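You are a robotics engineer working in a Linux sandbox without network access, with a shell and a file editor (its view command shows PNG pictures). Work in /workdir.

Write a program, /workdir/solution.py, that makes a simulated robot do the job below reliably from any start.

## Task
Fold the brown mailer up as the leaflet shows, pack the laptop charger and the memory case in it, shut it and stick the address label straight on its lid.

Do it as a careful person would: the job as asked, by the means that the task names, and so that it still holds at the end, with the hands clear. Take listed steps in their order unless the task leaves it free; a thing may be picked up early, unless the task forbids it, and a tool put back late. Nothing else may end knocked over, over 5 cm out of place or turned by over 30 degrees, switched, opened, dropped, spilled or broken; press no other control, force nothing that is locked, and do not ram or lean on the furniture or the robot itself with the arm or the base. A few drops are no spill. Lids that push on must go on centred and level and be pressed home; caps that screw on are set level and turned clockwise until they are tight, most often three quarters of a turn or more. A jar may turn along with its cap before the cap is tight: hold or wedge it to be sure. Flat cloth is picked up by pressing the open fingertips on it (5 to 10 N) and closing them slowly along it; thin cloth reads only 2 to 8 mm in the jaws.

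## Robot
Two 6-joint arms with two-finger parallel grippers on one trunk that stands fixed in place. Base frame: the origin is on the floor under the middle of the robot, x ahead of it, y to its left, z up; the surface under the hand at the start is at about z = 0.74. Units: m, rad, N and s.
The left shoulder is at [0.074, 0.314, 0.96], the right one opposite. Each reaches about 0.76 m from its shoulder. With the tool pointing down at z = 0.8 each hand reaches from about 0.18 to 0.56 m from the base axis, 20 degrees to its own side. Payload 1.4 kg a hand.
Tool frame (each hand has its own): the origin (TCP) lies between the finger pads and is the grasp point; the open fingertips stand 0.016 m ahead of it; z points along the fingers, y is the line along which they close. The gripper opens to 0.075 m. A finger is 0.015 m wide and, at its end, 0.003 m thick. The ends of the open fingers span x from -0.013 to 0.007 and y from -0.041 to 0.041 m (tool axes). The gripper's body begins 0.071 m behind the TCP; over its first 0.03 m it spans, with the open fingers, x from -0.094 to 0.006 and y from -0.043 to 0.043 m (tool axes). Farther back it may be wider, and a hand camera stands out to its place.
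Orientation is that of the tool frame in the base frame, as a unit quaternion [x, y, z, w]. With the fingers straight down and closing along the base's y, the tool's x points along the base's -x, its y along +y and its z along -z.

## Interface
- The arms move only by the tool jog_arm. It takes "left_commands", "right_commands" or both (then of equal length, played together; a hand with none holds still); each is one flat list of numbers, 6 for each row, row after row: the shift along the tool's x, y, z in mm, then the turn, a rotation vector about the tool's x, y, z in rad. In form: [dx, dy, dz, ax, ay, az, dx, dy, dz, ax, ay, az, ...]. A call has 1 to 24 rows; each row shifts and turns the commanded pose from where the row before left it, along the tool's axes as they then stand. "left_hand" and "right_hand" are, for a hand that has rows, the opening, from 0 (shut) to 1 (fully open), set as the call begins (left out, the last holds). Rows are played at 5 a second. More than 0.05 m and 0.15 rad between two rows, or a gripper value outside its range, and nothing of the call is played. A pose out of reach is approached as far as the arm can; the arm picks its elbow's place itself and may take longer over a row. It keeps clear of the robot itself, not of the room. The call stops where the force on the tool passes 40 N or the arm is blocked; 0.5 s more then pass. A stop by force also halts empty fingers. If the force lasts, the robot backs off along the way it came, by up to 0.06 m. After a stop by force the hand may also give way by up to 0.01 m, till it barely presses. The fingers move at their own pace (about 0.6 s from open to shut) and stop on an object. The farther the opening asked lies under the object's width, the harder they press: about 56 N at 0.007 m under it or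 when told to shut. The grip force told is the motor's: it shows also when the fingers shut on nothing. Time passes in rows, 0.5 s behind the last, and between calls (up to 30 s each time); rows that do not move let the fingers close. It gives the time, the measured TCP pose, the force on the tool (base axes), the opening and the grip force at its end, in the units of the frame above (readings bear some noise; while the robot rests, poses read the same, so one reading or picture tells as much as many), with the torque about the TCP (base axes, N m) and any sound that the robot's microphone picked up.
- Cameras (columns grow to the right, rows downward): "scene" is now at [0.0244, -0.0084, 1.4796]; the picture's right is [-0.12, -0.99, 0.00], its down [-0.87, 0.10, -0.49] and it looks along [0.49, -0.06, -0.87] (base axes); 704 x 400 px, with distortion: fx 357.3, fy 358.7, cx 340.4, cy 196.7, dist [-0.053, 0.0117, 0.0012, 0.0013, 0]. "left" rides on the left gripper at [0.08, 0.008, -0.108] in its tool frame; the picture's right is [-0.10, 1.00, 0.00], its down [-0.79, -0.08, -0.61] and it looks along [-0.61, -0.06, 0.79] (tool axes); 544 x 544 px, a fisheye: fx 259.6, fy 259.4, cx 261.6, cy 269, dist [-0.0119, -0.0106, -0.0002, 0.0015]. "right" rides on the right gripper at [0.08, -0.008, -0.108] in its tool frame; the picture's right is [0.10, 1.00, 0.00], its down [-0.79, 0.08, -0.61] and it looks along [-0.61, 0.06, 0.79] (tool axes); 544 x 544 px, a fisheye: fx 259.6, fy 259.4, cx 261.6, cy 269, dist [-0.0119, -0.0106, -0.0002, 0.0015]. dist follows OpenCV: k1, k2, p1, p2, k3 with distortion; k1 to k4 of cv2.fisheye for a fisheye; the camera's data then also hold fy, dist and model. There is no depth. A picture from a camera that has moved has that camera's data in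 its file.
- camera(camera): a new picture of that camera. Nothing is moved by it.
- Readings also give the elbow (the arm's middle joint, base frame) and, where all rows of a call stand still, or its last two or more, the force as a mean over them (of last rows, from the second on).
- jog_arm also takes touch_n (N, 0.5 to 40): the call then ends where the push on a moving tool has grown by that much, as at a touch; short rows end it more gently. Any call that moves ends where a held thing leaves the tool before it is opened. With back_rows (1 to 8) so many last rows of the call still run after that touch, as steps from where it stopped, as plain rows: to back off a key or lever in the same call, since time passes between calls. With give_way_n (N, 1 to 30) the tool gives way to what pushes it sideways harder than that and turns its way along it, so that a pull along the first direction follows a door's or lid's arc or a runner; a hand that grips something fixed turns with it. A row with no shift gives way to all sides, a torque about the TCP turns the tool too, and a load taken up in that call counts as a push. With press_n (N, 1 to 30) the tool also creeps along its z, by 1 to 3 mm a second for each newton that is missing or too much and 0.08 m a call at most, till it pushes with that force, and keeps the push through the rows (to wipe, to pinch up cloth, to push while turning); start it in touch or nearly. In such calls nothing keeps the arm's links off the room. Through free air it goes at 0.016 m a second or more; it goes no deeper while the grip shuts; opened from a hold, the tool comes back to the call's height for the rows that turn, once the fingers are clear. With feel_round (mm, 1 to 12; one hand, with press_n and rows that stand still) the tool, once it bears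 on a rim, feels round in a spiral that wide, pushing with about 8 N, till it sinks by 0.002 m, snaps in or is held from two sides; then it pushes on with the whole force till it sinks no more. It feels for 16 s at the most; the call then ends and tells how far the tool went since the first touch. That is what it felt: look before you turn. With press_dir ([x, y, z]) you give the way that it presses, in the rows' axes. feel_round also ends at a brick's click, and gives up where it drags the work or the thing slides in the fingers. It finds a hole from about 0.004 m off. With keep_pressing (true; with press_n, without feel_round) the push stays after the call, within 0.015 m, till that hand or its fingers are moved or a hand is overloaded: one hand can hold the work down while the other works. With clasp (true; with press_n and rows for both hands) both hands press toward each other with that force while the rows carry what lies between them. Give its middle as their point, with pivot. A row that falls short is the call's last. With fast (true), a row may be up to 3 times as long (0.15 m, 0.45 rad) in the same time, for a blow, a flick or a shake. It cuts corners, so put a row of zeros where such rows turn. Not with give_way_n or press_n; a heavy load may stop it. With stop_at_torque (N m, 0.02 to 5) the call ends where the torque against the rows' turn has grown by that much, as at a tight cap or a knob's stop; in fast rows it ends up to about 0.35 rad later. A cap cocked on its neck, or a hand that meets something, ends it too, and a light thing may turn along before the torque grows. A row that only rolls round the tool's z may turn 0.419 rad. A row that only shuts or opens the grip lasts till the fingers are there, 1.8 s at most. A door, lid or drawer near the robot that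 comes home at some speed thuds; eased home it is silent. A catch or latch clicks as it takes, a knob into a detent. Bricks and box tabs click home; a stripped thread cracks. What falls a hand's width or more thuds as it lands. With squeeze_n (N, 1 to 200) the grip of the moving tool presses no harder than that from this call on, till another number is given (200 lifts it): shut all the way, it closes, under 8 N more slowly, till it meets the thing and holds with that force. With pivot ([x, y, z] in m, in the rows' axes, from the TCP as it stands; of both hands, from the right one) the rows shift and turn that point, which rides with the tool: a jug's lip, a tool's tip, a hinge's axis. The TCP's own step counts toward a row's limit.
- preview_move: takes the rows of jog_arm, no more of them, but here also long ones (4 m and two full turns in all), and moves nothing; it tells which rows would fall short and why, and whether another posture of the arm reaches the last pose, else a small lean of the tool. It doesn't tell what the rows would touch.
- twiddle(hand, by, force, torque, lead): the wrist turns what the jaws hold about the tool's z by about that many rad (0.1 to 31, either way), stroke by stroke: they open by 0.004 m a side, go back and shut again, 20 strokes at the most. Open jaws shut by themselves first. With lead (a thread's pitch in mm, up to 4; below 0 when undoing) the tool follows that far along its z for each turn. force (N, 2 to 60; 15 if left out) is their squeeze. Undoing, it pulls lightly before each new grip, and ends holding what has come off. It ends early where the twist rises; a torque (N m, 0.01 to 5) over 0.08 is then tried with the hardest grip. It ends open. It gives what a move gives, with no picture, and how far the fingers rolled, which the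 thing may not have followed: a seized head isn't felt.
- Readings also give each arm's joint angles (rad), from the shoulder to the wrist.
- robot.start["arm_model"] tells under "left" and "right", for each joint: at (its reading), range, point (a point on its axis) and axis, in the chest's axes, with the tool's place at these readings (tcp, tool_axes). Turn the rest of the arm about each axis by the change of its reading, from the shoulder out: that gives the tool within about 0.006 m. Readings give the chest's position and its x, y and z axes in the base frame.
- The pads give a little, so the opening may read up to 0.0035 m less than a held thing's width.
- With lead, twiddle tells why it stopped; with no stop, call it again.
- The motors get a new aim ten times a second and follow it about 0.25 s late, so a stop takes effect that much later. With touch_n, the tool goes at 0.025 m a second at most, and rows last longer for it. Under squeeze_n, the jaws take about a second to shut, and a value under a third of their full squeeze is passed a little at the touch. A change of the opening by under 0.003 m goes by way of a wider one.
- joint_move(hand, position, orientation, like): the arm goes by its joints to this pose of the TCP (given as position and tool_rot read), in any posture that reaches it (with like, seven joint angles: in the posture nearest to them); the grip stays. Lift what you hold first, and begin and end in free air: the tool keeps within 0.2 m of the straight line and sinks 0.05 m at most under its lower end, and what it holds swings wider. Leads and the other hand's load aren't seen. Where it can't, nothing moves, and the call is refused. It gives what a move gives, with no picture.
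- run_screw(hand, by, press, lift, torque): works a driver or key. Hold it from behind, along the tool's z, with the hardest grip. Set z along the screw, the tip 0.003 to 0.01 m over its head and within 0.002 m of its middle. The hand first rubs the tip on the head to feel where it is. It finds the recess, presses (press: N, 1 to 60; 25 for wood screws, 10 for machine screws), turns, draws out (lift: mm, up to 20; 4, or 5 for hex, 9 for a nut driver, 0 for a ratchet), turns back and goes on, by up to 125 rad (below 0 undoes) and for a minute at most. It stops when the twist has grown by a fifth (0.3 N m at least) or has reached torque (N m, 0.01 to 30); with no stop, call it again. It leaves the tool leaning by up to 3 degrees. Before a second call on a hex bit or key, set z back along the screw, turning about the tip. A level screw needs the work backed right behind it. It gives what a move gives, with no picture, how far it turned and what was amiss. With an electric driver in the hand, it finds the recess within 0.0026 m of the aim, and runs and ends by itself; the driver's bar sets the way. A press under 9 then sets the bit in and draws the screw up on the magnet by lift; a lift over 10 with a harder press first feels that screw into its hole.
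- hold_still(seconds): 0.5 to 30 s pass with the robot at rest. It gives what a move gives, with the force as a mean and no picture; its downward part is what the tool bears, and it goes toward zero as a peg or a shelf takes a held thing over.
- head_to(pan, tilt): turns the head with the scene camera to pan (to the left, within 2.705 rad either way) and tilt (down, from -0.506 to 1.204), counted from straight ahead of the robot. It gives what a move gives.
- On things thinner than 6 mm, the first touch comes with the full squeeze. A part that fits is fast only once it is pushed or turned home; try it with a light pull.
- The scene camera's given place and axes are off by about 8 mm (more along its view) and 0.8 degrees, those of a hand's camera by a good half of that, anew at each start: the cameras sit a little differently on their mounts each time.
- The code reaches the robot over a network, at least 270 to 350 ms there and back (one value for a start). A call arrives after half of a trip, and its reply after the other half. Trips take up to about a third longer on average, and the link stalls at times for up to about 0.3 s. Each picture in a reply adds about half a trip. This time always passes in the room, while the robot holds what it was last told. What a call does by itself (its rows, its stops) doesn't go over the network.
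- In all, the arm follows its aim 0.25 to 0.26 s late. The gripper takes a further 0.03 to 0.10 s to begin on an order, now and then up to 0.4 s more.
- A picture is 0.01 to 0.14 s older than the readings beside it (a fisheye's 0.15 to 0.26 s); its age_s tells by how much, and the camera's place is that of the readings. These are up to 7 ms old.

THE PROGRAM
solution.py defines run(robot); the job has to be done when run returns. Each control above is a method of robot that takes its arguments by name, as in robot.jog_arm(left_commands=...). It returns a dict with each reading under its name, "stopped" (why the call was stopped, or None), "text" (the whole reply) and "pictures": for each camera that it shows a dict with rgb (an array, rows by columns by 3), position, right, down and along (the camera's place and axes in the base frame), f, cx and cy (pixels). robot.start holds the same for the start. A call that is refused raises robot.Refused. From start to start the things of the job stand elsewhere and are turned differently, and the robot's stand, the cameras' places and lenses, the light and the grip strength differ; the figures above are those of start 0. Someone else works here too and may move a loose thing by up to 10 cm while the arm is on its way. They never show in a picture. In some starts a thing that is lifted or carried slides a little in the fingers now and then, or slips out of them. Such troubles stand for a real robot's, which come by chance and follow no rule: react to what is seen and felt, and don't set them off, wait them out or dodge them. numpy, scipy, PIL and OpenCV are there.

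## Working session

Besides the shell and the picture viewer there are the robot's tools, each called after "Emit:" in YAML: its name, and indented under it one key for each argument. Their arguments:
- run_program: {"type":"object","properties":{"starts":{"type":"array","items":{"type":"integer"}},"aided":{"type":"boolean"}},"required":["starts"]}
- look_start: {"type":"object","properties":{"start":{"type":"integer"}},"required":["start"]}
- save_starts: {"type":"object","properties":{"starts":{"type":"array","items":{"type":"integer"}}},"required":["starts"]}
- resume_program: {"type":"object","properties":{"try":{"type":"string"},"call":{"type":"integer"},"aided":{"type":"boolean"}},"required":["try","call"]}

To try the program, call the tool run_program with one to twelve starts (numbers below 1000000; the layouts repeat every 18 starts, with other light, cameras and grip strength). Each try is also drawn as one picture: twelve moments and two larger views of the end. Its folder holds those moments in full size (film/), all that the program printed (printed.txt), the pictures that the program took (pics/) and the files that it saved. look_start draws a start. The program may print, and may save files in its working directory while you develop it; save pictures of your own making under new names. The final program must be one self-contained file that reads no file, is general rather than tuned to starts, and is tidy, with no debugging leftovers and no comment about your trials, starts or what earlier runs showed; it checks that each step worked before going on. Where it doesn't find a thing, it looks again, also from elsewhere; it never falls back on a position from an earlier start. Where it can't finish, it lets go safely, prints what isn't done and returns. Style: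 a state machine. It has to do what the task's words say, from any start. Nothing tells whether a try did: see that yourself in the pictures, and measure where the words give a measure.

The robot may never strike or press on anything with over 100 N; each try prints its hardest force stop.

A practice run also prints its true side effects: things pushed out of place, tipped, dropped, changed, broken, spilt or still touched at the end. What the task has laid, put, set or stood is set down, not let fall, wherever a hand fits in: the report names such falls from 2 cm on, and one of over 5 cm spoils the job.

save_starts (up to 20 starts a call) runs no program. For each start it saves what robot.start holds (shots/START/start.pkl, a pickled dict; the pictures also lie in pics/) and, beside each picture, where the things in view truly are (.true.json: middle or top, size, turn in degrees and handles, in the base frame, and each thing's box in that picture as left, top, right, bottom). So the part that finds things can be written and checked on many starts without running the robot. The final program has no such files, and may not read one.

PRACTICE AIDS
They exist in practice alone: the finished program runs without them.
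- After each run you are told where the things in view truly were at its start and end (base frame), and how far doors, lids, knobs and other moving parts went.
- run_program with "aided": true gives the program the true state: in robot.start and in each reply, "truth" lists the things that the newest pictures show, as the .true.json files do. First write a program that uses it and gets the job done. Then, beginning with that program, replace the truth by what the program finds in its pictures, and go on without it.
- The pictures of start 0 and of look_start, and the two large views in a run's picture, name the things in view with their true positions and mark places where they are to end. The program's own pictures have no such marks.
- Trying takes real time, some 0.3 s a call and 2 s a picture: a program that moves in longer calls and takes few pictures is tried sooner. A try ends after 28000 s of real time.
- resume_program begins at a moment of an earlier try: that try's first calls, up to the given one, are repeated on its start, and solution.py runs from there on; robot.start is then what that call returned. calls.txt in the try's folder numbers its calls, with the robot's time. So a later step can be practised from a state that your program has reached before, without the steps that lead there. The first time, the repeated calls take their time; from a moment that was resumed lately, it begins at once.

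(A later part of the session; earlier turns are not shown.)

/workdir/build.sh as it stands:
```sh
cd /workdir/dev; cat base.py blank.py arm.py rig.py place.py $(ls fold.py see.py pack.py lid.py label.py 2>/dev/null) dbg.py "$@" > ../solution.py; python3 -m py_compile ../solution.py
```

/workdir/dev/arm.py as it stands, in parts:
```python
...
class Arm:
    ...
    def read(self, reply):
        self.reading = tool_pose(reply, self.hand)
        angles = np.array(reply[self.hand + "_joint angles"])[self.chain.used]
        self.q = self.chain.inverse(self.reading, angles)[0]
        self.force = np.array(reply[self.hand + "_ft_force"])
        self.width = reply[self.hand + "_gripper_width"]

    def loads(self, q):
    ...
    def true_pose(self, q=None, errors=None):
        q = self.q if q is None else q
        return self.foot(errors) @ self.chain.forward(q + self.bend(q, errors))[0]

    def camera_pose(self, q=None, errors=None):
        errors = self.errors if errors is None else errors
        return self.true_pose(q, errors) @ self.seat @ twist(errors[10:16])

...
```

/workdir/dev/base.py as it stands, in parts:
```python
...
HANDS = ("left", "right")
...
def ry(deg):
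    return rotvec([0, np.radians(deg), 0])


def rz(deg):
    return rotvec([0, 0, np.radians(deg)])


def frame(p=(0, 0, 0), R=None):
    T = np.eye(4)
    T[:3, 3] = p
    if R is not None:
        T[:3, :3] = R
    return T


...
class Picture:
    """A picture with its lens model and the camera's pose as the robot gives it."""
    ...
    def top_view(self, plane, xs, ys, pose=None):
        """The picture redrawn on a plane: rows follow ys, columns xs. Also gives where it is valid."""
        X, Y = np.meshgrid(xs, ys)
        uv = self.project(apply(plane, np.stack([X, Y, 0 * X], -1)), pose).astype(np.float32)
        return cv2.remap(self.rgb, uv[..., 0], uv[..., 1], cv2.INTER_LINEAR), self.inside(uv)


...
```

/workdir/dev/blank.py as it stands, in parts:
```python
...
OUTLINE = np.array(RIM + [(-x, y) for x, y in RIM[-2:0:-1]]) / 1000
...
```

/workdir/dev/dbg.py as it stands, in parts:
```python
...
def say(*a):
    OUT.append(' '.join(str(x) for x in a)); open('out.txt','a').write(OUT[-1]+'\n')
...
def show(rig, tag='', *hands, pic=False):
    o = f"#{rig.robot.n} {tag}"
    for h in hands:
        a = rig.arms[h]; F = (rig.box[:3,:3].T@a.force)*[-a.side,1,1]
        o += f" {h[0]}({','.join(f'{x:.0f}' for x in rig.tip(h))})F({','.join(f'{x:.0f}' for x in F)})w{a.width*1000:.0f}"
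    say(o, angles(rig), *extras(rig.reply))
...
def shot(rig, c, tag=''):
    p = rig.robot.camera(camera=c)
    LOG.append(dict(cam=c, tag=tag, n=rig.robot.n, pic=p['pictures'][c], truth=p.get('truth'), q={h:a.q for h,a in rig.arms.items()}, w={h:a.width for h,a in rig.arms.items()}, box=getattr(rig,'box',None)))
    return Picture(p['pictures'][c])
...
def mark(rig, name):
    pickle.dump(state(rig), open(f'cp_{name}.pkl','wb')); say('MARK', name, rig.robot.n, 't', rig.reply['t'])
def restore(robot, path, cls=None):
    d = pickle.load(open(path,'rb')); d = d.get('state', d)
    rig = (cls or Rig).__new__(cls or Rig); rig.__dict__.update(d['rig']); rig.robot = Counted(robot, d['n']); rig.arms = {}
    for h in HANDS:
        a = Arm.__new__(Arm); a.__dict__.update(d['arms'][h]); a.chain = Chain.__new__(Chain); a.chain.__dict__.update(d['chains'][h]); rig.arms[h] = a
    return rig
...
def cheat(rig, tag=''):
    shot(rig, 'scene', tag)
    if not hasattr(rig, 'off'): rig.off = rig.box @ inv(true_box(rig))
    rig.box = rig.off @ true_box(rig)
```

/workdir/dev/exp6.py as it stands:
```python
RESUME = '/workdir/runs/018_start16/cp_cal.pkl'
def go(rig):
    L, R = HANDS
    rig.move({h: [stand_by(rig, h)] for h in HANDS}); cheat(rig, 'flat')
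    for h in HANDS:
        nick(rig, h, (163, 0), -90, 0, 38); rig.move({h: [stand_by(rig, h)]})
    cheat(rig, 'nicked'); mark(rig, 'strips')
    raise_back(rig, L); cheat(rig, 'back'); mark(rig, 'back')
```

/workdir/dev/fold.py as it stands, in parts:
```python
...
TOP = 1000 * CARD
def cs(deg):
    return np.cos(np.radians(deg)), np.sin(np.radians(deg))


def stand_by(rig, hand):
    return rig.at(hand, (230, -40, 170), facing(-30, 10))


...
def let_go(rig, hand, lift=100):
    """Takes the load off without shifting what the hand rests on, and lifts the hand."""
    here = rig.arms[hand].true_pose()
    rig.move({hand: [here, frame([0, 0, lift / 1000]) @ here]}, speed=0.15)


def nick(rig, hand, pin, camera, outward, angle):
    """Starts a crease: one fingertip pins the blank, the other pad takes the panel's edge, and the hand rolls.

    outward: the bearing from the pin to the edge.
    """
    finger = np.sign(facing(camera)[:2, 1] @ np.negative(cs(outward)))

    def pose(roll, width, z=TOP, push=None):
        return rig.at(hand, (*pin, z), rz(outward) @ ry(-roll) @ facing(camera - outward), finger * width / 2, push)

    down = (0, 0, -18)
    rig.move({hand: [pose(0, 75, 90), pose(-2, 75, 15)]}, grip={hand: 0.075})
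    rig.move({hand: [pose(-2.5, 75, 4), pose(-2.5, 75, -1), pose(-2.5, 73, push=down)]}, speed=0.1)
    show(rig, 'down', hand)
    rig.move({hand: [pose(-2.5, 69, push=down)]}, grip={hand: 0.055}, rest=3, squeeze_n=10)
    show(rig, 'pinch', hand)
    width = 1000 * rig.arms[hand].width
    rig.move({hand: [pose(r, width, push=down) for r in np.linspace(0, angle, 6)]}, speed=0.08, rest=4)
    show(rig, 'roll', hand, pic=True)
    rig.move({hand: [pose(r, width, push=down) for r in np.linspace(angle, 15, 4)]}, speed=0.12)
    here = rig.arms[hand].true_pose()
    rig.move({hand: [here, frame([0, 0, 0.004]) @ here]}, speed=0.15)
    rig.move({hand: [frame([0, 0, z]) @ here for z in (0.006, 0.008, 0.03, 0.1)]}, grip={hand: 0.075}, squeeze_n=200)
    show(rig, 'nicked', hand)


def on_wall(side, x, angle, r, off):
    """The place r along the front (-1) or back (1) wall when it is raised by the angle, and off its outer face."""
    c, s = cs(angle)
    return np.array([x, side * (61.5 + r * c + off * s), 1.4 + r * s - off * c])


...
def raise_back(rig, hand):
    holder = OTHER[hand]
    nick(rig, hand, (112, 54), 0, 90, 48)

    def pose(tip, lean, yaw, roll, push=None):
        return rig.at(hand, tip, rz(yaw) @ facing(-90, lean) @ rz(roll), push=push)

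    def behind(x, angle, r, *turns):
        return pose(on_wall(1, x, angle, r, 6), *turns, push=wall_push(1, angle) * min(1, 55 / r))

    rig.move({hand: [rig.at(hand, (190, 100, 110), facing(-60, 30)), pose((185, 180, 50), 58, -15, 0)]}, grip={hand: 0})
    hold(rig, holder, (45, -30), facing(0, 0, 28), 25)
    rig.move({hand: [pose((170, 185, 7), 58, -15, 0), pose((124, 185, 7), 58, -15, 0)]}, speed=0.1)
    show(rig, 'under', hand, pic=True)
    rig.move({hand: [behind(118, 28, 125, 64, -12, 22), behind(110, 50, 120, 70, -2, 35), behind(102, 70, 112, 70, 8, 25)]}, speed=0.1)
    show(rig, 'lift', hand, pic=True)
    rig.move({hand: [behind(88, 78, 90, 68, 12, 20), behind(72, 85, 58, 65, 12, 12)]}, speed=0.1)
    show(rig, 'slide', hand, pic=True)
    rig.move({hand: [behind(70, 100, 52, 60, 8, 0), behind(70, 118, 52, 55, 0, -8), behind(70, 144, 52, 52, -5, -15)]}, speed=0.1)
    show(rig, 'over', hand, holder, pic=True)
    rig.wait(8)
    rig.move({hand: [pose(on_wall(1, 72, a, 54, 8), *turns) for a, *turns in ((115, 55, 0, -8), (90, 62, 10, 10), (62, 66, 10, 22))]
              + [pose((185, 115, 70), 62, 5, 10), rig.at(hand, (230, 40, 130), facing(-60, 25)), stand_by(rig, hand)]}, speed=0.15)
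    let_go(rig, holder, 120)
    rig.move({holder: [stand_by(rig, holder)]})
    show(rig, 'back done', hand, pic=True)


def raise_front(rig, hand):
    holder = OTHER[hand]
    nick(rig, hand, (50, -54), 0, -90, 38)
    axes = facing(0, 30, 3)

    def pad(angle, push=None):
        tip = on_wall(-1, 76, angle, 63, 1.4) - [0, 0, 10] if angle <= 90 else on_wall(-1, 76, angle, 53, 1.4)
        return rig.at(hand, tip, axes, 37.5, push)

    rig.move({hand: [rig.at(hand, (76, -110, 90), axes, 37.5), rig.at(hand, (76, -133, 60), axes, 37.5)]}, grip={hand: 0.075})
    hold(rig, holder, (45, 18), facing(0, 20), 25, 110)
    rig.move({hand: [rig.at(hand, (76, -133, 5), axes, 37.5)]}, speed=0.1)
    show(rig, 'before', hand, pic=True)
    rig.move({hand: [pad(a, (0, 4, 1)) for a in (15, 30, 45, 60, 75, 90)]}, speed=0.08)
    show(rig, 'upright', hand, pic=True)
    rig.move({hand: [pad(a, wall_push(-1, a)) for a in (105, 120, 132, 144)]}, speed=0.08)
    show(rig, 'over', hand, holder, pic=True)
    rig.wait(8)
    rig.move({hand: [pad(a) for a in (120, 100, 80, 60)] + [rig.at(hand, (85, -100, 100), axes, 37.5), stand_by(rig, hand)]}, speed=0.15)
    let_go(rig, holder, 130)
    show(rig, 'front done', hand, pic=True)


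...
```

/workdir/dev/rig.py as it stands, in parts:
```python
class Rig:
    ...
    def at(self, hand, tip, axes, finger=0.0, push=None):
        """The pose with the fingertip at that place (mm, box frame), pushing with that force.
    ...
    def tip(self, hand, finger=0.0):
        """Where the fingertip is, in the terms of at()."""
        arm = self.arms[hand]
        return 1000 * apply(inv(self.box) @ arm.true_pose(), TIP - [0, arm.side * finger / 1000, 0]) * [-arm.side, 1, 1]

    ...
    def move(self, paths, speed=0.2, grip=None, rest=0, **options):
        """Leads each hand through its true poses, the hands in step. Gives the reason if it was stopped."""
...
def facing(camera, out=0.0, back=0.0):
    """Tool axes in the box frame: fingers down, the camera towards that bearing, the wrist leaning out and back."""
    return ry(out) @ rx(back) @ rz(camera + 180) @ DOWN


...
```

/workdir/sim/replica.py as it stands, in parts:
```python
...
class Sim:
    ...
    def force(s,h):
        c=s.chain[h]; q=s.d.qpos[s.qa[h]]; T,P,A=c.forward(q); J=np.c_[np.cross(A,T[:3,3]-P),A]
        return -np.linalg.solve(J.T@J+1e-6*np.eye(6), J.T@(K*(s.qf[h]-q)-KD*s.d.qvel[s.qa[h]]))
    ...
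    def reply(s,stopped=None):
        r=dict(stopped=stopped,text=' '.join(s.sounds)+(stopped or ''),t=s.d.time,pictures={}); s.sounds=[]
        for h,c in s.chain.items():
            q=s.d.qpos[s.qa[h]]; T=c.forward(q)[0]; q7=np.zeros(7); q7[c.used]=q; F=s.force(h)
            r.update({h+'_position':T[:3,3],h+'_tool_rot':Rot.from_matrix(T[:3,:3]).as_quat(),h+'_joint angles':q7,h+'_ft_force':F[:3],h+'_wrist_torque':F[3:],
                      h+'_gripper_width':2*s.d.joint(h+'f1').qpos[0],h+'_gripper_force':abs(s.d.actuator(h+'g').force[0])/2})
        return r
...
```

```bash
cd /workdir; cat runs/014_start16/out.txt | cut -c1-170; sed -n '/^RESUME/,$p' runs/014_start16/solution.py; ls runs/019_start16/film | head -20; sed -n 44,50p runs/019_start16/calls.txt | cut -c1-200
```

```text
#57 near l [-39.6 -91.    2.2] F [-0.5 -1.2  2.2] w 74.5  |372,-23,741,-95,0
      grip 0.0 edgef [ -39.8 -128.2    0.9] basef [-39.5 -53.8   3.6] Tq [0.05, -0.01, -0.01]
#58 down l [-40.1 -93.3   1.4] F [-1.7 -2.  22.5] w 74.5  |372,-23,741,-95,0
      grip 0.0 edgef [ -40.1 -130.5    0.3] basef [-40.1 -56.    2.5] Tq [0.88, -0.17, -0.17]
#59 pinch l [-40.  -92.5   1.5] F [ 0.2 -0.3 22.2] w 71.7  |372,-23,741,-95,0
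      grip 6.0 edgef [ -40.2 -128.3    0.4] basef [-39.8 -56.7   2.7] Tq [0.34, -0.15, -0.04]
#60 pinch l [-40.  -92.2   1.5] F [ 0.2 -2.4 22.2] w 68.7  |372,-23,741,-95,0
      grip 11.6 edgef [ -40.2 -126.6    0.5] basef [-39.8 -57.9   2.6] Tq [0.59, -0.24, 0.01]
#61 pinch l [-40.2 -93.3   1.7] F [ 0.1 -3.  23.3] w 64.9  |372,-23,741,-95,0
      grip 13.3 edgef [ -40.2 -125.7    1. ] basef [-40.1 -60.8   2.5] Tq [0.87, -0.16, -0.1]
#62 pinch l [-40.3 -94.    1.4] F [ 0.9 -3.6 23.2] w 62.9  |372,-23,741,-96,0
      grip 15.1 edgef [ -40.3 -125.4    0.9] basef [-40.2 -62.5   2. ] Tq [0.96, -0.15, -0.1]
#63 roll5 l [-40.  -93.5   5.7] F [ 1.  -4.2 22.2] w 62.6 F=9 |372,-23,741,-96,0
      grip 13.6 edgef [ -40.1 -124.6    9.1] basef [-40.  -62.4   2.3] Tq [1.0, -0.18, -0.03]
#64 roll12 l [-39.8 -92.3  10. ] F [ 0.4 -3.8 22.2] w 62.2 F=16 |372,-23,741,-96,0
      grip 11.8 edgef [ -39.8 -122.6   17.1] basef [-39.7 -62.    2.9] Tq [1.01, -0.27, -0.03]
#65 roll20 l [-39.7 -90.2  14.4] F [ 2.1 -1.6 19.9] w 61.2 F=25 |373,-23,741,-96,0
      grip 7.1 edgef [ -39.8 -118.7   25.6] basef [-39.6 -61.8   3.2] Tq [0.72, -0.18, -0.02]
#66 roll30 l [-39.2 -86.5  18.4] F [ 2.3 -1.9 18.4] w 60.9 F=35 |373,-23,741,-96,0
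      grip 3.9 edgef [ -39.4 -112.5   34.3] basef [-39.  -60.5   2.6] Tq [0.64, -0.08, 0.12]
#68 open l [-39.6 -92.3  23.2] F [ 2.5  2.9 12.6] w 74.1 F=12 |373,-23,741,-96,0
#69 up l [ -39.3 -108.4   68.8] F [ 1.6  1.6 -0.7] w 74.8 F=12 |373,-23,741,-96,0
#71 later l [ -39.7 -108.4   68.7] F [ 0.4  0.3 -0.6] w 74.8 F=12 |372,-23,741,-96,0
MARK nick 71 t 119.3
RESUME = '/workdir/runs/013_start16/cp_nick.pkl'
def go(rig):
    L, R = 'left', 'right'
    X = -40; R0 = facing(180)
    sy = np.sign((R0 @ [0,1,0])[1])      # tool y that points to the lid
    def pin(roll, yb, w, F):
        return push(rig, L, (X, yb, 2.8), lean(90, roll) @ R0, F, sy*w/2)
    def rep(t):
        show(rig, L, t); T = inv(rig.box) @ rig.arms[L].true_pose(); w = rig.arms[L].width
        say('      grip', rig.reply['left_gripper_force'], 'edgef', apply(T, TIP+[0,-sy*w/2,0])*1000, 'basef', apply(T, TIP+[0,sy*w/2,0])*1000, 'Tq', np.round(rig.box[:3,:3].T @ rig.reply['left_wrist_torque'],2).tolist())
    rig.move({L: [hand(rig, (X,-54,12), lean(90,-2) @ R0, sy*37.5), hand(rig, (X,-54,2), lean(90,-2) @ R0, sy*37.5)]}, speed=0.08); rep('near')
    rig.move({L: [pin(-2, -54, 75, (0,0,-25))]}, speed=0.08); rep('down')
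    for w in (71, 67, 63, 60):
        rig.move({L: [pin(-2, -54, w, (0,0,-25))]}, grip={L:w/1000}, rest=1); rep('pinch')
    for roll in (5, 12, 20, 30):
        rig.move({L: [pin(roll, -54, 60, (0,0,-25))]}, speed=0.05); rep(f'roll{roll}')
    shot(rig, L)
    rig.move({L: [pin(30, -57, 66, (0,0,-15))]}, grip={L:0.075}, rest=1); show(rig, L, 'open')
    rig.move({L: [hand(rig, (X,-70,50), lean(90,15) @ R0, sy*37.5), hand(rig, (X,-70,70), R0, sy*37.5)]}); show(rig, L, 'up')
    shot(rig, 'scene'); rig.wait(5); show(rig, L, 'later')
    mark(rig, 'nick')
00_0s.png
01_15s.png
02_36s.png
03_50s.png
04_71s.png
05_77s.png
06_93s.png
07_107s.png
08_122s.png
09_139s.png
10_170s.png
11_173s.png
44 80.7 s jog_arm
45 82.3 s jog_arm
46 84.0 s jog_arm
47 87.8 s jog_arm
48 90.1 s jog_arm
49 91.3 s jog_arm
50 93.2 s jog_arm
```

```bash
cd /workdir; python3 - <<'E'
s=open('dev/fold.py').read()
s=s.replace("def nick(rig, hand, pin, camera, outward, angle):","def nick(rig, hand, pin, camera, outward, length, angle):")
a=s.index("    down = (0, 0, -18)"); b=s.index("    here = rig.arms[hand].true_pose()\n    rig.move({hand: [here, frame([0, 0, 0.004])")
s=s[:a]+'''    down = (0, 0, -25)
    rig.move({hand: [pose(0, 75, 90), pose(-2, 75, 15)]}, grip={hand: 0.075})
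    rig.move({hand: [pose(-2, 75, 4), pose(-2, 75, -1), pose(-2, 74, push=down)]}, speed=0.1)
    show(rig, 'down', hand)
    rig.move({hand: [pose(-2, 72, push=down)]}, grip={hand: (length + 2) / 1000}, rest=2)
    show(rig, f"pinch {rig.reply[hand + '_gripper_force']}", hand)
    rig.move({hand: [pose(r, 70, push=down) for r in (4, 12)]}, speed=0.06)
    show(rig, f"r12 {rig.reply[hand + '_gripper_force']}", hand)
    rig.move({hand: [pose(r, 68, push=down) for r in np.linspace(20, angle, 4)]}, grip={hand: (length - 1.5) / 1000}, speed=0.06, rest=4)
    show(rig, f"roll {rig.reply[hand + '_gripper_force']}", hand, pic=True)
    rig.move({hand: [pose(r, 68, push=down) for r in np.linspace(angle, 15, 4)]}, speed=0.12)
'''+s[b:]
s=s.replace("grip={hand: 0.075}, squeeze_n=200)\n    show(rig, 'nicked'","grip={hand: 0.075})\n    show(rig, 'nicked'")
s=s.replace("nick(rig, hand, (112, 54), 0, 90, 48)","nick(rig, hand, (112, 53), 0, 90, 61, 48)").replace("nick(rig, hand, (50, -54), 0, -90, 38)","nick(rig, hand, (50, -55), 0, -90, 63, 38)")
open('dev/fold.py','w').write(s)
E
sed -i 's/nick(rig, h, (163, 0), -90, 0, 38)/nick(rig, h, (161, 0), -90, 0, 62, 38)/' dev/exp6.py; ./build.sh exp6.py
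```

```text
(no output)
```

Emit:
resume_program:
  try: "018_start16"
  call: 41
  aided: true

```text
start 16: the program ran to its end; ended at 176 s after 43 calls; force stops 0; side effects: none; picture: runs/020_start16/film.png
truly, at the start (base frame, m): brown mailer middle [0.334, -0.023, 0.741], turned -93.0 degrees; laptop charger middle [0.292, 0.352, 0.751], turned -82.0 degrees; brown mailer inside top [0.338, -0.023, 0.743], turned -93.0 degrees; memory case middle [0.493, 0.331, 0.748], turned -21.0 degrees; address label middle [0.476, -0.287, 0.815], turned -76.0 degrees; new keyboard middle [0.41, -0.565, 0.751], turned 0.0 degrees; retaining cap middle [0.431, -0.696, 0.767], turned -90.0 degrees; brown mailer left inner wall middle [0.345, 0.176, 0.741], turned to 0.0 degrees (shut 90.0, open 0.0); brown mailer left front ear middle [0.249, 0.104, 0.741], turned to -0.0 degrees (shut 90.0, open 0.0); brown mailer left wall top middle [0.343, 0.142, 0.741], turned to 0.0 degrees (shut 90.0, open 0.0); brown mailer left outer wall middle [0.341, 0.107, 0.741], turned to 0.0 degrees (shut 90.0, open 0.0); label feeder middle [0.501, -0.281, 0.777], turned -76.0 degrees; steel bracket middle [0.475, -0.707, 0.765], turned -90.0 degrees; retaining cap middle [0.519, -0.696, 0.767], turned -90.0 degrees; brown mailer right inner wall middle [0.323, -0.222, 0.741], turned to 0.0 degrees (shut 90.0, open 0.0); brown mailer left back ear middle [0.432, 0.094, 0.741], turned to 0.0 degrees (shut 90.0, open 0.0)
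truly, at the end (base frame, m): brown mailer middle [0.342, 0.015, 0.741], turned -91.0 degrees; laptop charger middle [0.292, 0.352, 0.751], turned -82.0 degrees; brown mailer inside top [0.346, 0.015, 0.743], turned -91.0 degrees; memory case middle [0.493, 0.331, 0.748], turned -21.0 degrees; address label middle [0.476, -0.287, 0.815], turned -76.0 degrees; brown mailer right inner wall middle [0.338, -0.183, 0.751], turned to 15.9 degrees (shut 90.0, open 0.0); brown mailer left inner wall middle [0.347, 0.213, 0.75], turned to 16.3 degrees (shut 90.0, open 0.0); brown mailer right wall top middle [0.339, -0.15, 0.742], turned to 0.3 degrees (shut 90.0, open 0.0); brown mailer left wall top middle [0.346, 0.18, 0.742], turned to 0.3 degrees (shut 90.0, open 0.0); brown mailer right outer wall middle [0.34, -0.115, 0.742], turned to 0.3 degrees (shut 90.0, open 0.0); brown mailer left outer wall middle [0.345, 0.145, 0.742], turned to 0.0 degrees (shut 90.0, open 0.0); brown mailer right front ear middle [0.248, -0.105, 0.742], turned to 0.0 degrees (shut 90.0, open 0.0); brown mailer left front ear middle [0.254, 0.139, 0.742], turned to 0.0 degrees (shut 90.0, open 0.0); brown mailer left back ear middle [0.437, 0.135, 0.742], turned to 0.0 degrees (shut 90.0, open 0.0); brown mailer right back ear middle [0.431, -0.109, 0.742], turned to 0.1 degrees (shut 90.0, open 0.0); label feeder middle [0.501, -0.281, 0.777], turned -76.0 degrees
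truly, parts that move: brown mailer left inner wall turns from 90 (shut) to 0 (open) degrees: 0 at the start, -0.2 to 37 on the way, 16.3 at the end; brown mailer left front ear turns from 90 (shut) to 0 (open) degrees: -0 at the start, -0 to -0 on the way, 0 at the end; brown mailer left wall top turns from 90 (shut) to 0 (open) degrees: 0 at the start, 0 to 7.3 on the way, 0.3 at the end; brown mailer left outer wall turns from 90 (shut) to 0 (open) degrees: 0 at the start, -0.2 to 0.1 on the way, 0 at the end; brown mailer right inner wall turns from 90 (shut) to 0 (open) degrees: 0 at the start, -0.1 to 36.3 on the way, 15.9 at the end; brown mailer left back ear turns from 90 (shut) to 0 (open) degrees: 0 at the start, -0.1 to 0.1 on the way, 0 at the end; brown mailer right wall top turns from 90 (shut) to 0 (open) degrees: 0.3 at the start, 0.2 to 7.3 on the way, 0.3 at the end; brown mailer right outer wall turns from 90 (shut) to 0 (open) degrees: -0 at the start, -0.2 to 0.4 on the way, 0.3 at the end
```

```bash
cd /workdir; cat $(ls -d runs/* | tail -1)/out.txt
```

```text
#45 down l(198,-2,1)F(-0,3,20)w74  |343,17,-92
#46 pinch 11.7 l(198,-2,1)F(2,1,21)w66  |343,18,-92
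#47 r12 8.6 l(195,-2,8)F(4,1,20)w66 li=8 lt=7 |343,18,-92
#48 roll 3.4 l(187,-2,21)F(1,3,17)w62 li=37 lt=7 |343,17,-92
#51 nicked l(196,-2,110)F(-0,-0,-1)w75 li=16 |343,17,-92
#54 down r(202,-1,-1)F(-0,-1,22)w75 li=16 |343,17,-92
#55 pinch 13.3 r(199,-1,-0)F(1,0,20)w66 li=16 |343,14,-92
#56 r12 10.5 r(197,-2,8)F(2,0,20)w66 li=16 ri=8 rt=7 |343,14,-92
#57 roll 0.2 r(188,-3,21)F(1,3,17)w61 li=16 ri=36 rt=7 |344,15,-92
#60 nicked r(198,-1,109)F(-0,0,-2)w75 li=16 ri=16 |344,15,-92
MARK strips 62 t 117.5
#64 down l(109,88,2)F(1,-0,24)w75 li=16 ri=16 |344,15,-92
#65 pinch 0.0 l(110,93,1)F(-0,1,22)w63 li=16 ri=16 |343,15,-92
#66 r12 0.1 l(110,90,7)F(1,4,24)w62 li=16 ri=16 |343,15,-92
#67 roll 0.1 l(112,78,23)F(3,-0,20)w58 li=16 ri=16 |344,15,-92
#70 nicked l(113,89,109)F(0,-1,-2)w75 li=16 ri=16 |342,15,-91
#74 hold r(49,-33,-2)F(-2,-1,24)w0 ri=16 |342,15,-91
#75 under l(124,185,5)F(-1,-2,0)w0 ri=16 |342,15,-91
#76 lift l(101,103,106)F(-0,-4,1)w0 ri=16 |342,15,-91
#77 slide l(69,64,56)F(1,2,-1)w0 li=16 |342,15,-91
#78 over l(74,5,21)F(1,2,-0)w0 r(48,-32,-1)F(-0,-1,24)w0 li=16 |342,15,-91
#83 back done l(228,-39,170)F(1,1,-0)w0 li=16 ri=16 |342,15,-91
MARK back 84 t 175.1
```

```bash
cd /workdir; python3 - <<'E'
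s=open('dev/arm.py').read()
s=s.replace('''        self.width = reply[self.hand + "_gripper_width"]
''','''        self.torque = np.array(reply[self.hand + "_wrist_torque"])
        self.width = reply[self.hand + "_gripper_width"]
        self.squeeze = reply[self.hand + "_gripper_force"]
''')
open('dev/arm.py','w').write(s)
s=open('dev/fold.py').read()
a=s.index("    down = (0, 0, -25)"); b=s.index("    here = rig.arms[hand].true_pose()\n    rig.move({hand: [here, frame([0, 0, 0.004])")
s=s[:a]+'''    arm, down, tilt = rig.arms[hand], (0, 0, -25), -2.0
    rig.move({hand: [pose(0, 75, 90), pose(tilt, 75, 15)]}, grip={hand: 0.075})
    rig.move({hand: [pose(tilt, 75, 4), pose(tilt, 75, -1), pose(tilt, 75, push=down)]}, speed=0.1)
    to_edge = rig.box[:3, :2] @ (cs(outward) * np.array([-arm.side, 1]))
    for _ in range(4):
        bearing = (1000 * arm.torque @ np.cross(to_edge, [0, 0, 1]) - 16 * arm.force @ to_edge) / max(arm.force[2], 10)
        show(rig, f'down {tilt:.1f} {bearing:.0f}', hand)
        if -25 < bearing < -3:
            break
        tilt += np.clip((bearing + 14) / 25, -1.2, 1.5)
        rig.move({hand: [pose(tilt, 75, push=down)]})
    rig.move({hand: [pose(tilt, 72, push=down)]}, grip={hand: (length + 2) / 1000}, rest=2)
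    show(rig, f"pinch {arm.squeeze}", hand)
    rig.move({hand: [pose(r, 70, push=down) for r in (4, 12)]}, speed=0.06)
    show(rig, f"r12 {arm.squeeze}", hand)
    rig.move({hand: [pose(r, 68, push=down) for r in np.linspace(20, angle, 4)]}, grip={hand: (length - 2.5) / 1000}, speed=0.06, rest=4)
    show(rig, f"roll {arm.squeeze}", hand, pic=True)
    rig.move({hand: [pose(r, 68, push=down) for r in np.linspace(angle, 15, 4)]}, speed=0.12)
'''+s[b:]
s=s.replace("(112, 53), 0, 90, 61, 48","(112, 54), 0, 90, 61, 48")
open('dev/fold.py','w').write(s)
E
cat > dev/exp6.py <<'E'
RESUME = '/workdir/runs/020_start16/cp_strips.pkl'
def go(rig):
    L, R = HANDS
    raise_back(rig, L); cheat(rig, 'back'); mark(rig, 'back')
    raise_front(rig, L); rig.move({R: [stand_by(rig, R)]}); cheat(rig, 'front'); mark(rig, 'front')
E
./build.sh exp6.py
```

```text
(no output)
```

Emit:
resume_program:
  try: "020_start16"
  call: 62
  aided: true

```text
start 16: the program ran to its end; ended at 229 s after 47 calls; force stops 0; side effects: none; picture: runs/021_start16/film.png
truly, at the start (base frame, m): brown mailer middle [0.334, -0.023, 0.741], turned -93.0 degrees; laptop charger middle [0.292, 0.352, 0.751], turned -82.0 degrees; brown mailer inside top [0.338, -0.023, 0.743], turned -93.0 degrees; memory case middle [0.493, 0.331, 0.748], turned -21.0 degrees; address label middle [0.476, -0.287, 0.815], turned -76.0 degrees; new keyboard middle [0.41, -0.565, 0.751], turned 0.0 degrees; retaining cap middle [0.431, -0.696, 0.767], turned -90.0 degrees; brown mailer left inner wall middle [0.345, 0.176, 0.741], turned to 0.0 degrees (shut 90.0, open 0.0); brown mailer left front ear middle [0.249, 0.104, 0.741], turned to -0.0 degrees (shut 90.0, open 0.0);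 brown mailer left wall top middle [0.343, 0.142, 0.741], turned to 0.0 degrees (shut 90.0, open 0.0); brown mailer left outer wall middle [0.341, 0.107, 0.741], turned to 0.0 degrees (shut 90.0, open 0.0); label feeder middle [0.501, -0.281, 0.777], turned -76.0 degrees; steel bracket middle [0.475, -0.707, 0.765], turned -90.0 degrees; retaining cap middle [0.519, -0.696, 0.767], turned -90.0 degrees; brown mailer right inner wall middle [0.323, -0.222, 0.741], turned to 0.0 degrees (shut 90.0, open 0.0); brown mailer left back ear middle [0.432, 0.094, 0.741], turned to 0.0 degrees (shut 90.0, open 0.0)
truly, at the end (base frame, m): brown mailer middle [0.34, 0.017, 0.741], turned -93.0 degrees; laptop charger middle [0.292, 0.352, 0.751], turned -82.0 degrees; brown mailer inside top [0.344, 0.017, 0.743], turned -93.0 degrees; memory case middle [0.493, 0.331, 0.748], turned -21.0 degrees; address label middle [0.476, -0.287, 0.815], turned -76.0 degrees; brown mailer left inner wall middle [0.35, 0.214, 0.75], turned to 16.2 degrees (shut 90.0, open 0.0); brown mailer right inner wall middle [0.331, -0.181, 0.751], turned to 15.7 degrees (shut 90.0, open 0.0); brown mailer left wall top middle [0.348, 0.181, 0.742], turned to 0.3 degrees (shut 90.0, open 0.0); brown mailer right wall top middle [0.332, -0.148, 0.742], turned to 0.3 degrees (shut 90.0, open 0.0); brown mailer left outer wall middle [0.347, 0.147, 0.742], turned to 0.0 degrees (shut 90.0, open 0.0); brown mailer right outer wall middle [0.334, -0.113, 0.742], turned to 0.3 degrees (shut 90.0, open 0.0); brown mailer right front ear middle [0.243, -0.101, 0.742], turned to 0.0 degrees (shut 90.0, open 0.0); brown mailer left front ear middle [0.255, 0.143, 0.742], turned to 0.2 degrees (shut 90.0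, open 0.0); brown mailer left back ear middle [0.438, 0.135, 0.742], turned to 0.3 degrees (shut 90.0, open 0.0); brown mailer right back ear middle [0.426, -0.11, 0.742], turned to 0.2 degrees (shut 90.0, open 0.0); label feeder middle [0.501, -0.281, 0.777], turned -76.0 degrees
truly, parts that move: brown mailer left inner wall turns from 90 (shut) to 0 (open) degrees: 0 at the start, -0.2 to 37 on the way, 16.2 at the end; brown mailer left front ear turns from 90 (shut) to 0 (open) degrees: -0 at the start, -0 to 0.2 on the way, 0.2 at the end; brown mailer left wall top turns from 90 (shut) to 0 (open) degrees: 0 at the start, 0 to 7.3 on the way, 0.3 at the end; brown mailer left outer wall turns from 90 (shut) to 0 (open) degrees: 0 at the start, -0.2 to 0.3 on the way, 0 at the end; brown mailer right inner wall turns from 90 (shut) to 0 (open) degrees: 0 at the start, -0.1 to 36.3 on the way, 15.7 at the end; brown mailer left back ear turns from 90 (shut) to 0 (open) degrees: 0 at the start, 0 to 0.3 on the way, 0.3 at the end; brown mailer right wall top turns from 90 (shut) to 0 (open) degrees: 0.3 at the start, 0.2 to 7.3 on the way, 0.3 at the end; brown mailer right outer wall turns from 90 (shut) to 0 (open) degrees: -0 at the start, -0.2 to 0.4 on the way, 0.3 at the end
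```

```bash
cd /workdir; cat $(ls -d runs/* | tail -1)/out.txt | sed 's/ li=16//; s/ ri=16//'
```

```text
#64 down -2.0 44 l(111,89,2)F(1,-4,25)w75 |344,15,-92
#65 down -0.5 8 l(111,89,1)F(-0,-1,23)w75 |344,15,-92
#66 down 0.4 -28 l(112,87,0)F(-3,6,21)w75 |344,15,-92
#67 down -0.2 20 l(111,89,1)F(-0,-3,23)w75 |344,15,-92
#69 pinch 9.5 l(110,82,1)F(-0,2,23)w64 |342,16,-93
#70 r12 0.2 l(111,80,6)F(-1,3,25)w62 |342,16,-93
#71 roll 0.0 l(113,69,21)F(2,-7,27)w57 |342,16,-93
#74 nicked l(112,78,110)F(0,0,-1)w75 |342,16,-93
#78 hold r(44,-36,-1)F(-1,0,23)w0 |343,17,-93
#79 under l(123,182,6)F(1,2,-0)w0 |343,17,-93
#80 lift l(99,105,107)F(2,6,-2)w0 |343,17,-93
#81 slide l(67,67,56)F(-0,2,-0)w0 |343,17,-93
#82 over l(74,7,19)F(1,5,-2)w0 r(44,-36,-1)F(-0,1,22)w0 |343,17,-93
#87 back done l(231,-40,170)F(0,1,-0)w0 |343,17,-93
MARK back 88 t 179.6
#90 down -2.0 -28 l(50,-97,1)F(2,-2,22)w74 |343,17,-93
#91 down -2.6 -6 l(50,-96,1)F(1,0,18)w74 |343,17,-93
#92 pinch 6.1 l(50,-95,1)F(1,-1,22)w66 |340,17,-93
#93 r12 0.1 l(50,-92,9)F(-1,-3,20)w65 |341,17,-93
#94 roll 0.1 l(51,-82,21)F(-3,1,15)w60 |340,17,-93
#97 nicked l(49,-89,111)F(0,-0,-3)w75 |340,17,-93
#101 hold r(48,17,-0)F(1,-1,27)w0 |340,17,-93
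#102 before l(79,-96,5)F(0,-3,3)w75 |340,17,-93
#103 upright l(76,-5,65)F(0,-2,-0)w75 |340,17,-93
#104 over l(83,26,31)F(1,-4,1)w75 r(48,16,-0)F(1,-1,26)w0 |340,17,-93
#107 front done l(229,-42,169)F(-0,-2,0)w75 |340,17,-93
MARK front 109 t 228.5
```

```bash
cd /workdir; cat > dev/exp7.py <<'E'
RESUME = '/workdir/runs/020_start16/cp_strips.pkl'
def go(rig):
    L, R = HANDS; arm = rig.arms[L]
    def pose(x, y, roll, z=TOP, push=None): return rig.at(L, (x, y, z), facing(0, 0, roll), 37.5, push)
    rig.move({L: [pose(112, 54, 0, 90)]}, grip={L: 0.075}, rest=1); shot(rig, L, 'over')
    for x, y in ((112, 30), (112, 54), (122, 54), (135, 54)):
        rig.move({L: [pose(x, y, -2, 15), pose(x, y, -2, 4), pose(x, y, -4, -1), pose(x, y, -4, push=(0,0,-8))]}, speed=0.1, rest=1)
        say(x, y, 'pad', rig.tip(L, -37.5), 'pin', rig.tip(L, 37.5), arm.force)
        if (x, y) == (112, 54): shot(rig, L, 'down')
        rig.move({L: [pose(x, y, -2, 15)]})
E
./build.sh exp7.py
```

```text
(no output)
```

Emit:
resume_program:
  try: "020_start16"
  call: 62
  aided: true

```text
start 16: the program ran to its end; ended at 135 s after 11 calls; force stops 0; side effects: none; picture: runs/022_start16/film.png
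truly, at the start (base frame, m): brown mailer middle [0.334, -0.023, 0.741], turned -93.0 degrees; laptop charger middle [0.292, 0.352, 0.751], turned -82.0 degrees; brown mailer inside top [0.338, -0.023, 0.743], turned -93.0 degrees; memory case middle [0.493, 0.331, 0.748], turned -21.0 degrees; address label middle [0.476, -0.287, 0.815], turned -76.0 degrees; new keyboard middle [0.41, -0.565, 0.751], turned 0.0 degrees; retaining cap middle [0.431, -0.696, 0.767], turned -90.0 degrees; brown mailer left inner wall middle [0.345, 0.176, 0.741], turned to 0.0 degrees (shut 90.0, open 0.0); brown mailer left front ear middle [0.249, 0.104, 0.741], turned to -0.0 degrees (shut 90.0, open 0.0); brown mailer left wall top middle [0.343, 0.142, 0.741], turned to 0.0 degrees (shut 90.0, open 0.0); brown mailer left outer wall middle [0.341, 0.107, 0.741], turned to 0.0 degrees (shut 90.0, open 0.0); label feeder middle [0.501, -0.281, 0.777], turned -76.0 degrees; steel bracket middle [0.475, -0.707, 0.765], turned -90.0 degrees; retaining cap middle [0.519, -0.696, 0.767], turned -90.0 degrees; brown mailer right inner wall middle [0.323, -0.222, 0.741], turned to 0.0 degrees (shut 90.0, open 0.0); brown mailer left back ear middle [0.432, 0.094, 0.741], turned to 0.0 degrees (shut 90.0, open 0.0)
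truly, at the end (base frame, m): brown mailer middle [0.344, 0.015, 0.742], turned -92.0 degrees; laptop charger middle [0.292, 0.352, 0.751], turned -82.0 degrees; brown mailer inside top [0.348, 0.015, 0.743], turned -92.0 degrees; memory case middle [0.493, 0.331, 0.748], turned -21.0 degrees; address label middle [0.476, -0.287, 0.815], turned -76.0 degrees; brown mailer left back ear middle [0.44, 0.134, 0.742], turned to 0.0 degrees (shut 90.0, open 0.0); brown mailer left outer wall middle [0.349, 0.145, 0.742], turned to 0.0 degrees (shut 90.0, open 0.0); brown mailer left wall top middle [0.35, 0.18, 0.742], turned to 0.3 degrees (shut 90.0, open 0.0); brown mailer left lid wing middle [0.533, 0.119, 0.742], turned to -0.0 degrees (shut 90.0, open 0.0); brown mailer left inner wall middle [0.351, 0.213, 0.751], turned to 16.4 degrees (shut 90.0, open 0.0); brown mailer back wall middle [0.437, 0.012, 0.742], turned to -0.0 degrees (shut 90.0, open 0.0); brown mailer lid middle [0.528, 0.008, 0.742], turned to 0.0 degrees (shut 90.0, open 0.0); brown mailer left front ear middle [0.257, 0.141, 0.742], turned to 0.0 degrees (shut 90.0, open 0.0); brown mailer right inner wall middle [0.336, -0.182, 0.75], turned to 16.0 degrees (shut 90.0, open 0.0); brown mailer right wall top middle [0.338, -0.149, 0.742], turned to 0.3 degrees (shut 90.0, open 0.0); brown mailer right outer wall middle [0.339, -0.115, 0.741], turned to -0.0 degrees (shut 90.0, open 0.0)
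truly, parts that move: brown mailer left inner wall turns from 90 (shut) to 0 (open) degrees: 0 at the start, 0 to 16.4 on the way, 16.4 at the end; brown mailer left front ear turns from 90 (shut) to 0 (open) degrees: -0 at the start, -0 to -0 on the way, 0 at the end; brown mailer left wall top turns from 90 (shut) to 0 (open) degrees: 0 at the start, 0 to 0.3 on the way, 0.3 at the end; brown mailer left outer wall turns from 90 (shut) to 0 (open) degrees: 0 at the start, 0 to 0 on the way, 0 at the end; brown mailer right inner wall turns from 90 (shut) to 0 (open) degrees: 0 at the start, 0 to 16 on the way, 16 at the end; brown mailer left back ear turns from 90 (shut) to 0 (open) degrees: 0 at the start, 0 to 0.1 on the way, 0 at the end; brown mailer right wall top turns from 90 (shut) to 0 (open) degrees: 0.3 at the start, 0.3 to 0.3 on the way, 0.3 at the end; brown mailer right outer wall turns from 90 (shut) to 0 (open) degrees: -0 at the start, -0 to -0 on the way, -0 at the end
```

```bash
cd /workdir; cat $(ls -d runs/* | tail -1)/out.txt; cat > tmp/ov.py <<'E'
import sys,pickle,numpy as np,cv2,glob
sys.path.insert(0,'/workdir'); import solution as S
class R: start={}; Refused=None
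d=sorted(glob.glob('/workdir/runs/*'))[-1]; L=pickle.load(open(d+'/log.pkl','rb')); rig=S.restore(R,d+'/log.pkl'); ims=[]
for e in L['log']:
    p=S.Picture(e['pic']); a=rig.arms[e['cam']]; cam=a.camera_pose(e['q'][e['cam']])
    xs=np.arange(-0.17,-0.05,0.0003); ys=np.arange(0.17,0.04,-0.0003)
    v,ok=p.top_view(e['box']@S.frame([0,0,0.0028]),xs,ys,cam); v=np.ascontiguousarray(v[...,::-1])
    P=np.c_[(S.OUTLINE[:,0]+0.17)/0.0003,(0.17-S.OUTLINE[:,1])/0.0003]
    cv2.polylines(v,[np.round(P).astype(np.int32)],True,(0,0,255),1); ims.append(v)
cv2.imwrite('/workdir/tmp/a.png',np.hstack(ims))
E
python3 tmp/ov.py
```

```text
112 30 pad [112.7 103.3   2.1] pin [112.5  28.5   7.5] [-1.6 -0.6 11.4]
112 54 pad [113.1 127.9  -0.9] pin [112.9  53.2   4.9] [-6.5  2.   8.9]
122 54 pad [121.7 128.4  -1.1] pin [121.5  53.6   4.5] [ 0.2 -2.3  9.3]
135 54 pad [133.7 128.4  -0.7] pin [134.1  53.6   4.5] [ 1.5 -0.8  8.7]
```

View /workdir/tmp/a.png

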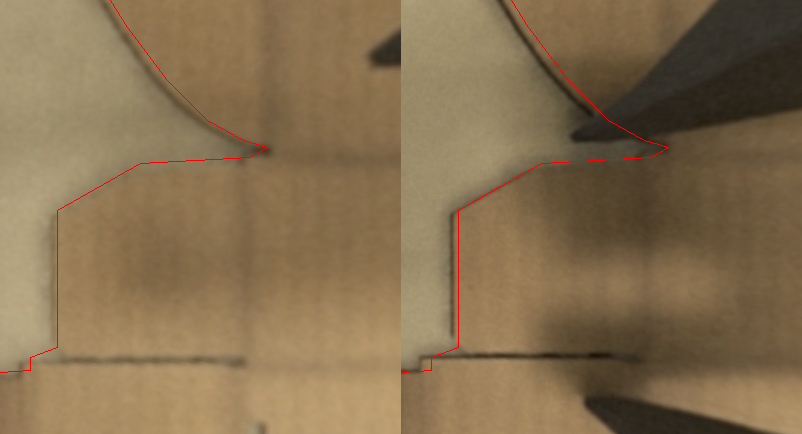

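```bash
cd /workdir; python3 - <<'E'
s=open('dev/fold.py').read()
a=s.index("def nick("); b=s.index("def on_wall")
s=s[:a]+'''def nick(rig, hand, edge, camera, outward, length, angle):
    """Starts a crease: one pad takes the panel's edge, the other fingertip pins the blank, and the hand rolls.

    outward: the bearing from the crease to the edge. Tells whether the panel came up.
    """
    arm, way, down = rig.arms[hand], np.append(cs(outward), 0), np.array([0, 0, -25])
    finger = -np.sign(facing(camera)[:, 1] @ way)

    def axes(roll):
        return rz(outward) @ ry(-roll) @ facing(camera - outward)

    def by_pad(gap, z, roll, push=None):
        return rig.at(hand, np.append(edge, z) + gap * way, axes(roll), -finger * 37.3, push)

    def by_pin(span, roll):
        return rig.at(hand, np.append(edge, TOP) - span * way, axes(roll), finger * span / 2, down)

    rig.move({hand: [by_pad(7, 90, 0), by_pad(7, 15, -5)]}, grip={hand: 0.075})
    rig.move({hand: [by_pad(7, 3, -5), by_pad(7, -2, -5), by_pad(7, 0, -5, down / 4), by_pad(-1, 0, -5, down / 4 - 4 * way)]}, speed=0.06)
    show(rig, f'slid {rig.tip(hand, -finger * 37.3)}')
    to_edge, tilt = rig.box[:3, :3] @ (way * [-arm.side, 1, 1]), -2.2
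    for _ in range(4):
        rig.move({hand: [by_pin(74.6, tilt)]}, speed=0.1)
        bearing = (1000 * arm.torque @ np.cross(to_edge, [0, 0, 1]) - 16 * arm.force @ to_edge) / max(arm.force[2], 10)
        show(rig, f'down {tilt:.1f} {bearing:.0f} {rig.tip(hand, -finger * 37.3)}')
        if -28 < bearing < 5:
            break
        tilt += np.clip((bearing + 10) / 55, -0.8, 0.8)
    rig.move({hand: [by_pin(length + 2, tilt)]}, grip={hand: length / 1000}, rest=2)
    show(rig, f"pinch {arm.squeeze} {rig.tip(hand, -finger * 500 * arm.width)}", hand)
    rig.move({hand: [by_pin(length + 2, r) for r in (4, 12)]}, speed=0.06)
    show(rig, f"r12 {arm.squeeze}", hand)
    taken = arm.squeeze > 2
    if taken:
        rig.move({hand: [by_pin(length, r) for r in np.linspace(20, angle, 4)]}, grip={hand: (length - 3.2) / 1000}, speed=0.06, rest=6)
        show(rig, f"roll {arm.squeeze}", hand, pic=True)
        rig.move({hand: [by_pin(length, r) for r in np.linspace(angle, 15, 4)]}, speed=0.12)
    here = arm.true_pose()
    rig.move({hand: [here, frame([0, 0, 0.004]) @ here]}, speed=0.15)
    rig.move({hand: [frame([0, 0, z]) @ here for z in (0.006, 0.008, 0.03, 0.1)]}, grip={hand: 0.075})
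    show(rig, 'nicked', hand)
    return taken


'''+s[b:]
s=s.replace("    nick(rig, hand, (112, 54), 0, 90, 61, 48)\n","").replace("    nick(rig, hand, (50, -55), 0, -90, 63, 38)\n","")
open('dev/fold.py','w').write(s)
E
cat > dev/exp6.py <<'E'
RESUME = '/workdir/runs/020_start16/cp_strips.pkl'
def go(rig):
    L, R = HANDS
    if not nick(rig, L, (118, 121.6), 0, 90, 60, 48): return
    cheat(rig, 'bnick'); mark(rig, 'bnick')
    raise_back(rig, L); cheat(rig, 'back'); mark(rig, 'back')
    if not nick(rig, L, (50, -124.5), 0, -90, 63, 38): return
    cheat(rig, 'fnick')
    raise_front(rig, L); rig.move({R: [stand_by(rig, R)]}); cheat(rig, 'front'); mark(rig, 'front')
E
./build.sh exp6.py
```

```text
(no output)
```

Emit:
resume_program:
  try: "020_start16"
  call: 62
  aided: true

```text
start 16: the program ran to its end; ended at 134 s after 10 calls; force stops 0; side effects: none; picture: runs/023_start16/film.png
truly, at the start (base frame, m): brown mailer middle [0.334, -0.023, 0.741], turned -93.0 degrees; laptop charger middle [0.292, 0.352, 0.751], turned -82.0 degrees; brown mailer inside top [0.338, -0.023, 0.743], turned -93.0 degrees; memory case middle [0.493, 0.331, 0.748], turned -21.0 degrees; address label middle [0.476, -0.287, 0.815], turned -76.0 degrees; new keyboard middle [0.41, -0.565, 0.751], turned 0.0 degrees; retaining cap middle [0.431, -0.696, 0.767], turned -90.0 degrees; brown mailer left inner wall middle [0.345, 0.176, 0.741], turned to 0.0 degrees (shut 90.0, open 0.0); brown mailer left front ear middle [0.249, 0.104, 0.741], turned to -0.0 degrees (shut 90.0, open 0.0); brown mailer left wall top middle [0.343, 0.142, 0.741], turned to 0.0 degrees (shut 90.0, open 0.0); brown mailer left outer wall middle [0.341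, 0.107, 0.741], turned to 0.0 degrees (shut 90.0, open 0.0); label feeder middle [0.501, -0.281, 0.777], turned -76.0 degrees; steel bracket middle [0.475, -0.707, 0.765], turned -90.0 degrees; retaining cap middle [0.519, -0.696, 0.767], turned -90.0 degrees; brown mailer right inner wall middle [0.323, -0.222, 0.741], turned to 0.0 degrees (shut 90.0, open 0.0); brown mailer left back ear middle [0.432, 0.094, 0.741], turned to 0.0 degrees (shut 90.0, open 0.0)
truly, at the end (base frame, m): brown mailer middle [0.343, 0.015, 0.742], turned -92.0 degrees; laptop charger middle [0.292, 0.352, 0.751], turned -82.0 degrees; brown mailer inside top [0.347, 0.015, 0.743], turned -92.0 degrees; memory case middle [0.493, 0.331, 0.748], turned -21.0 degrees; address label middle [0.476, -0.287, 0.815], turned -76.0 degrees; brown mailer left back ear middle [0.439, 0.134, 0.742], turned to 1.0 degrees (shut 90.0, open 0.0); brown mailer left outer wall middle [0.347, 0.145, 0.742], turned to 0.0 degrees (shut 90.0, open 0.0); brown mailer left wall top middle [0.348, 0.18, 0.742], turned to 0.3 degrees (shut 90.0, open 0.0); brown mailer left lid wing middle [0.532, 0.119, 0.742], turned to 0.1 degrees (shut 90.0, open 0.0); brown mailer left inner wall middle [0.35, 0.213, 0.75], turned to 16.1 degrees (shut 90.0, open 0.0); brown mailer back wall middle [0.436, 0.012, 0.742], turned to 0.1 degrees (shut 90.0, open 0.0); brown mailer right inner wall middle [0.336, -0.183, 0.75], turned to 15.9 degrees (shut 90.0, open 0.0); brown mailer lid middle [0.527, 0.009, 0.742], turned to -0.1 degrees (shut 90.0, open 0.0); brown mailer right wall top middle [0.337, -0.15, 0.742], turned to 0.3 degrees (shut 90.0, open 0.0); brown mailer left front ear middle [0.255, 0.14, 0.742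], turned to 0.0 degrees (shut 90.0, open 0.0); brown mailer right outer wall middle [0.338, -0.115, 0.742], turned to -0.0 degrees (shut 90.0, open 0.0)
truly, parts that move: brown mailer left inner wall turns from 90 (shut) to 0 (open) degrees: 0 at the start, 0 to 16.4 on the way, 16.1 at the end; brown mailer left front ear turns from 90 (shut) to 0 (open) degrees: -0 at the start, -0 to -0 on the way, 0 at the end; brown mailer left wall top turns from 90 (shut) to 0 (open) degrees: 0 at the start, 0 to 0.3 on the way, 0.3 at the end; brown mailer left outer wall turns from 90 (shut) to 0 (open) degrees: 0 at the start, 0 to 0 on the way, 0 at the end; brown mailer right inner wall turns from 90 (shut) to 0 (open) degrees: 0 at the start, 0 to 16 on the way, 15.9 at the end; brown mailer left back ear turns from 90 (shut) to 0 (open) degrees: 0 at the start, 0 to 1 on the way, 1 at the end; brown mailer right wall top turns from 90 (shut) to 0 (open) degrees: 0.3 at the start, 0.3 to 0.3 on the way, 0.3 at the end; brown mailer right outer wall turns from 90 (shut) to 0 (open) degrees: -0 at the start, -0 to -0 on the way, -0 at the end
```

```bash
cd /workdir; cat $(ls -d runs/* | tail -1)/out.txt | sed 's/ li=16//; s/ ri=16//'
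```

```text
#64 slid [116.1 126.   -0.3] |344,15,-92
#65 down -2.2 -33 [115.9 124.2  -2.5] |344,15,-92
#66 down -2.6 -31 [115.6 124.5  -2.6] |343,15,-92
#67 down -3.0 14 [115.1 126.2  -2.1] |343,15,-92
#68 down -2.6 -32 [115.8 124.5  -2.5] |343,15,-92
#69 pinch 0.1 [115.9 119.3  -2. ] l(116,90,-0)F(0,-2,23)w60 |344,15,-92
#70 r12 0.0 l(116,86,6)F(1,2,24)w59 |344,15,-92
#72 nicked l(116,86,104)F(1,-1,-2)w75 |343,15,-92
```

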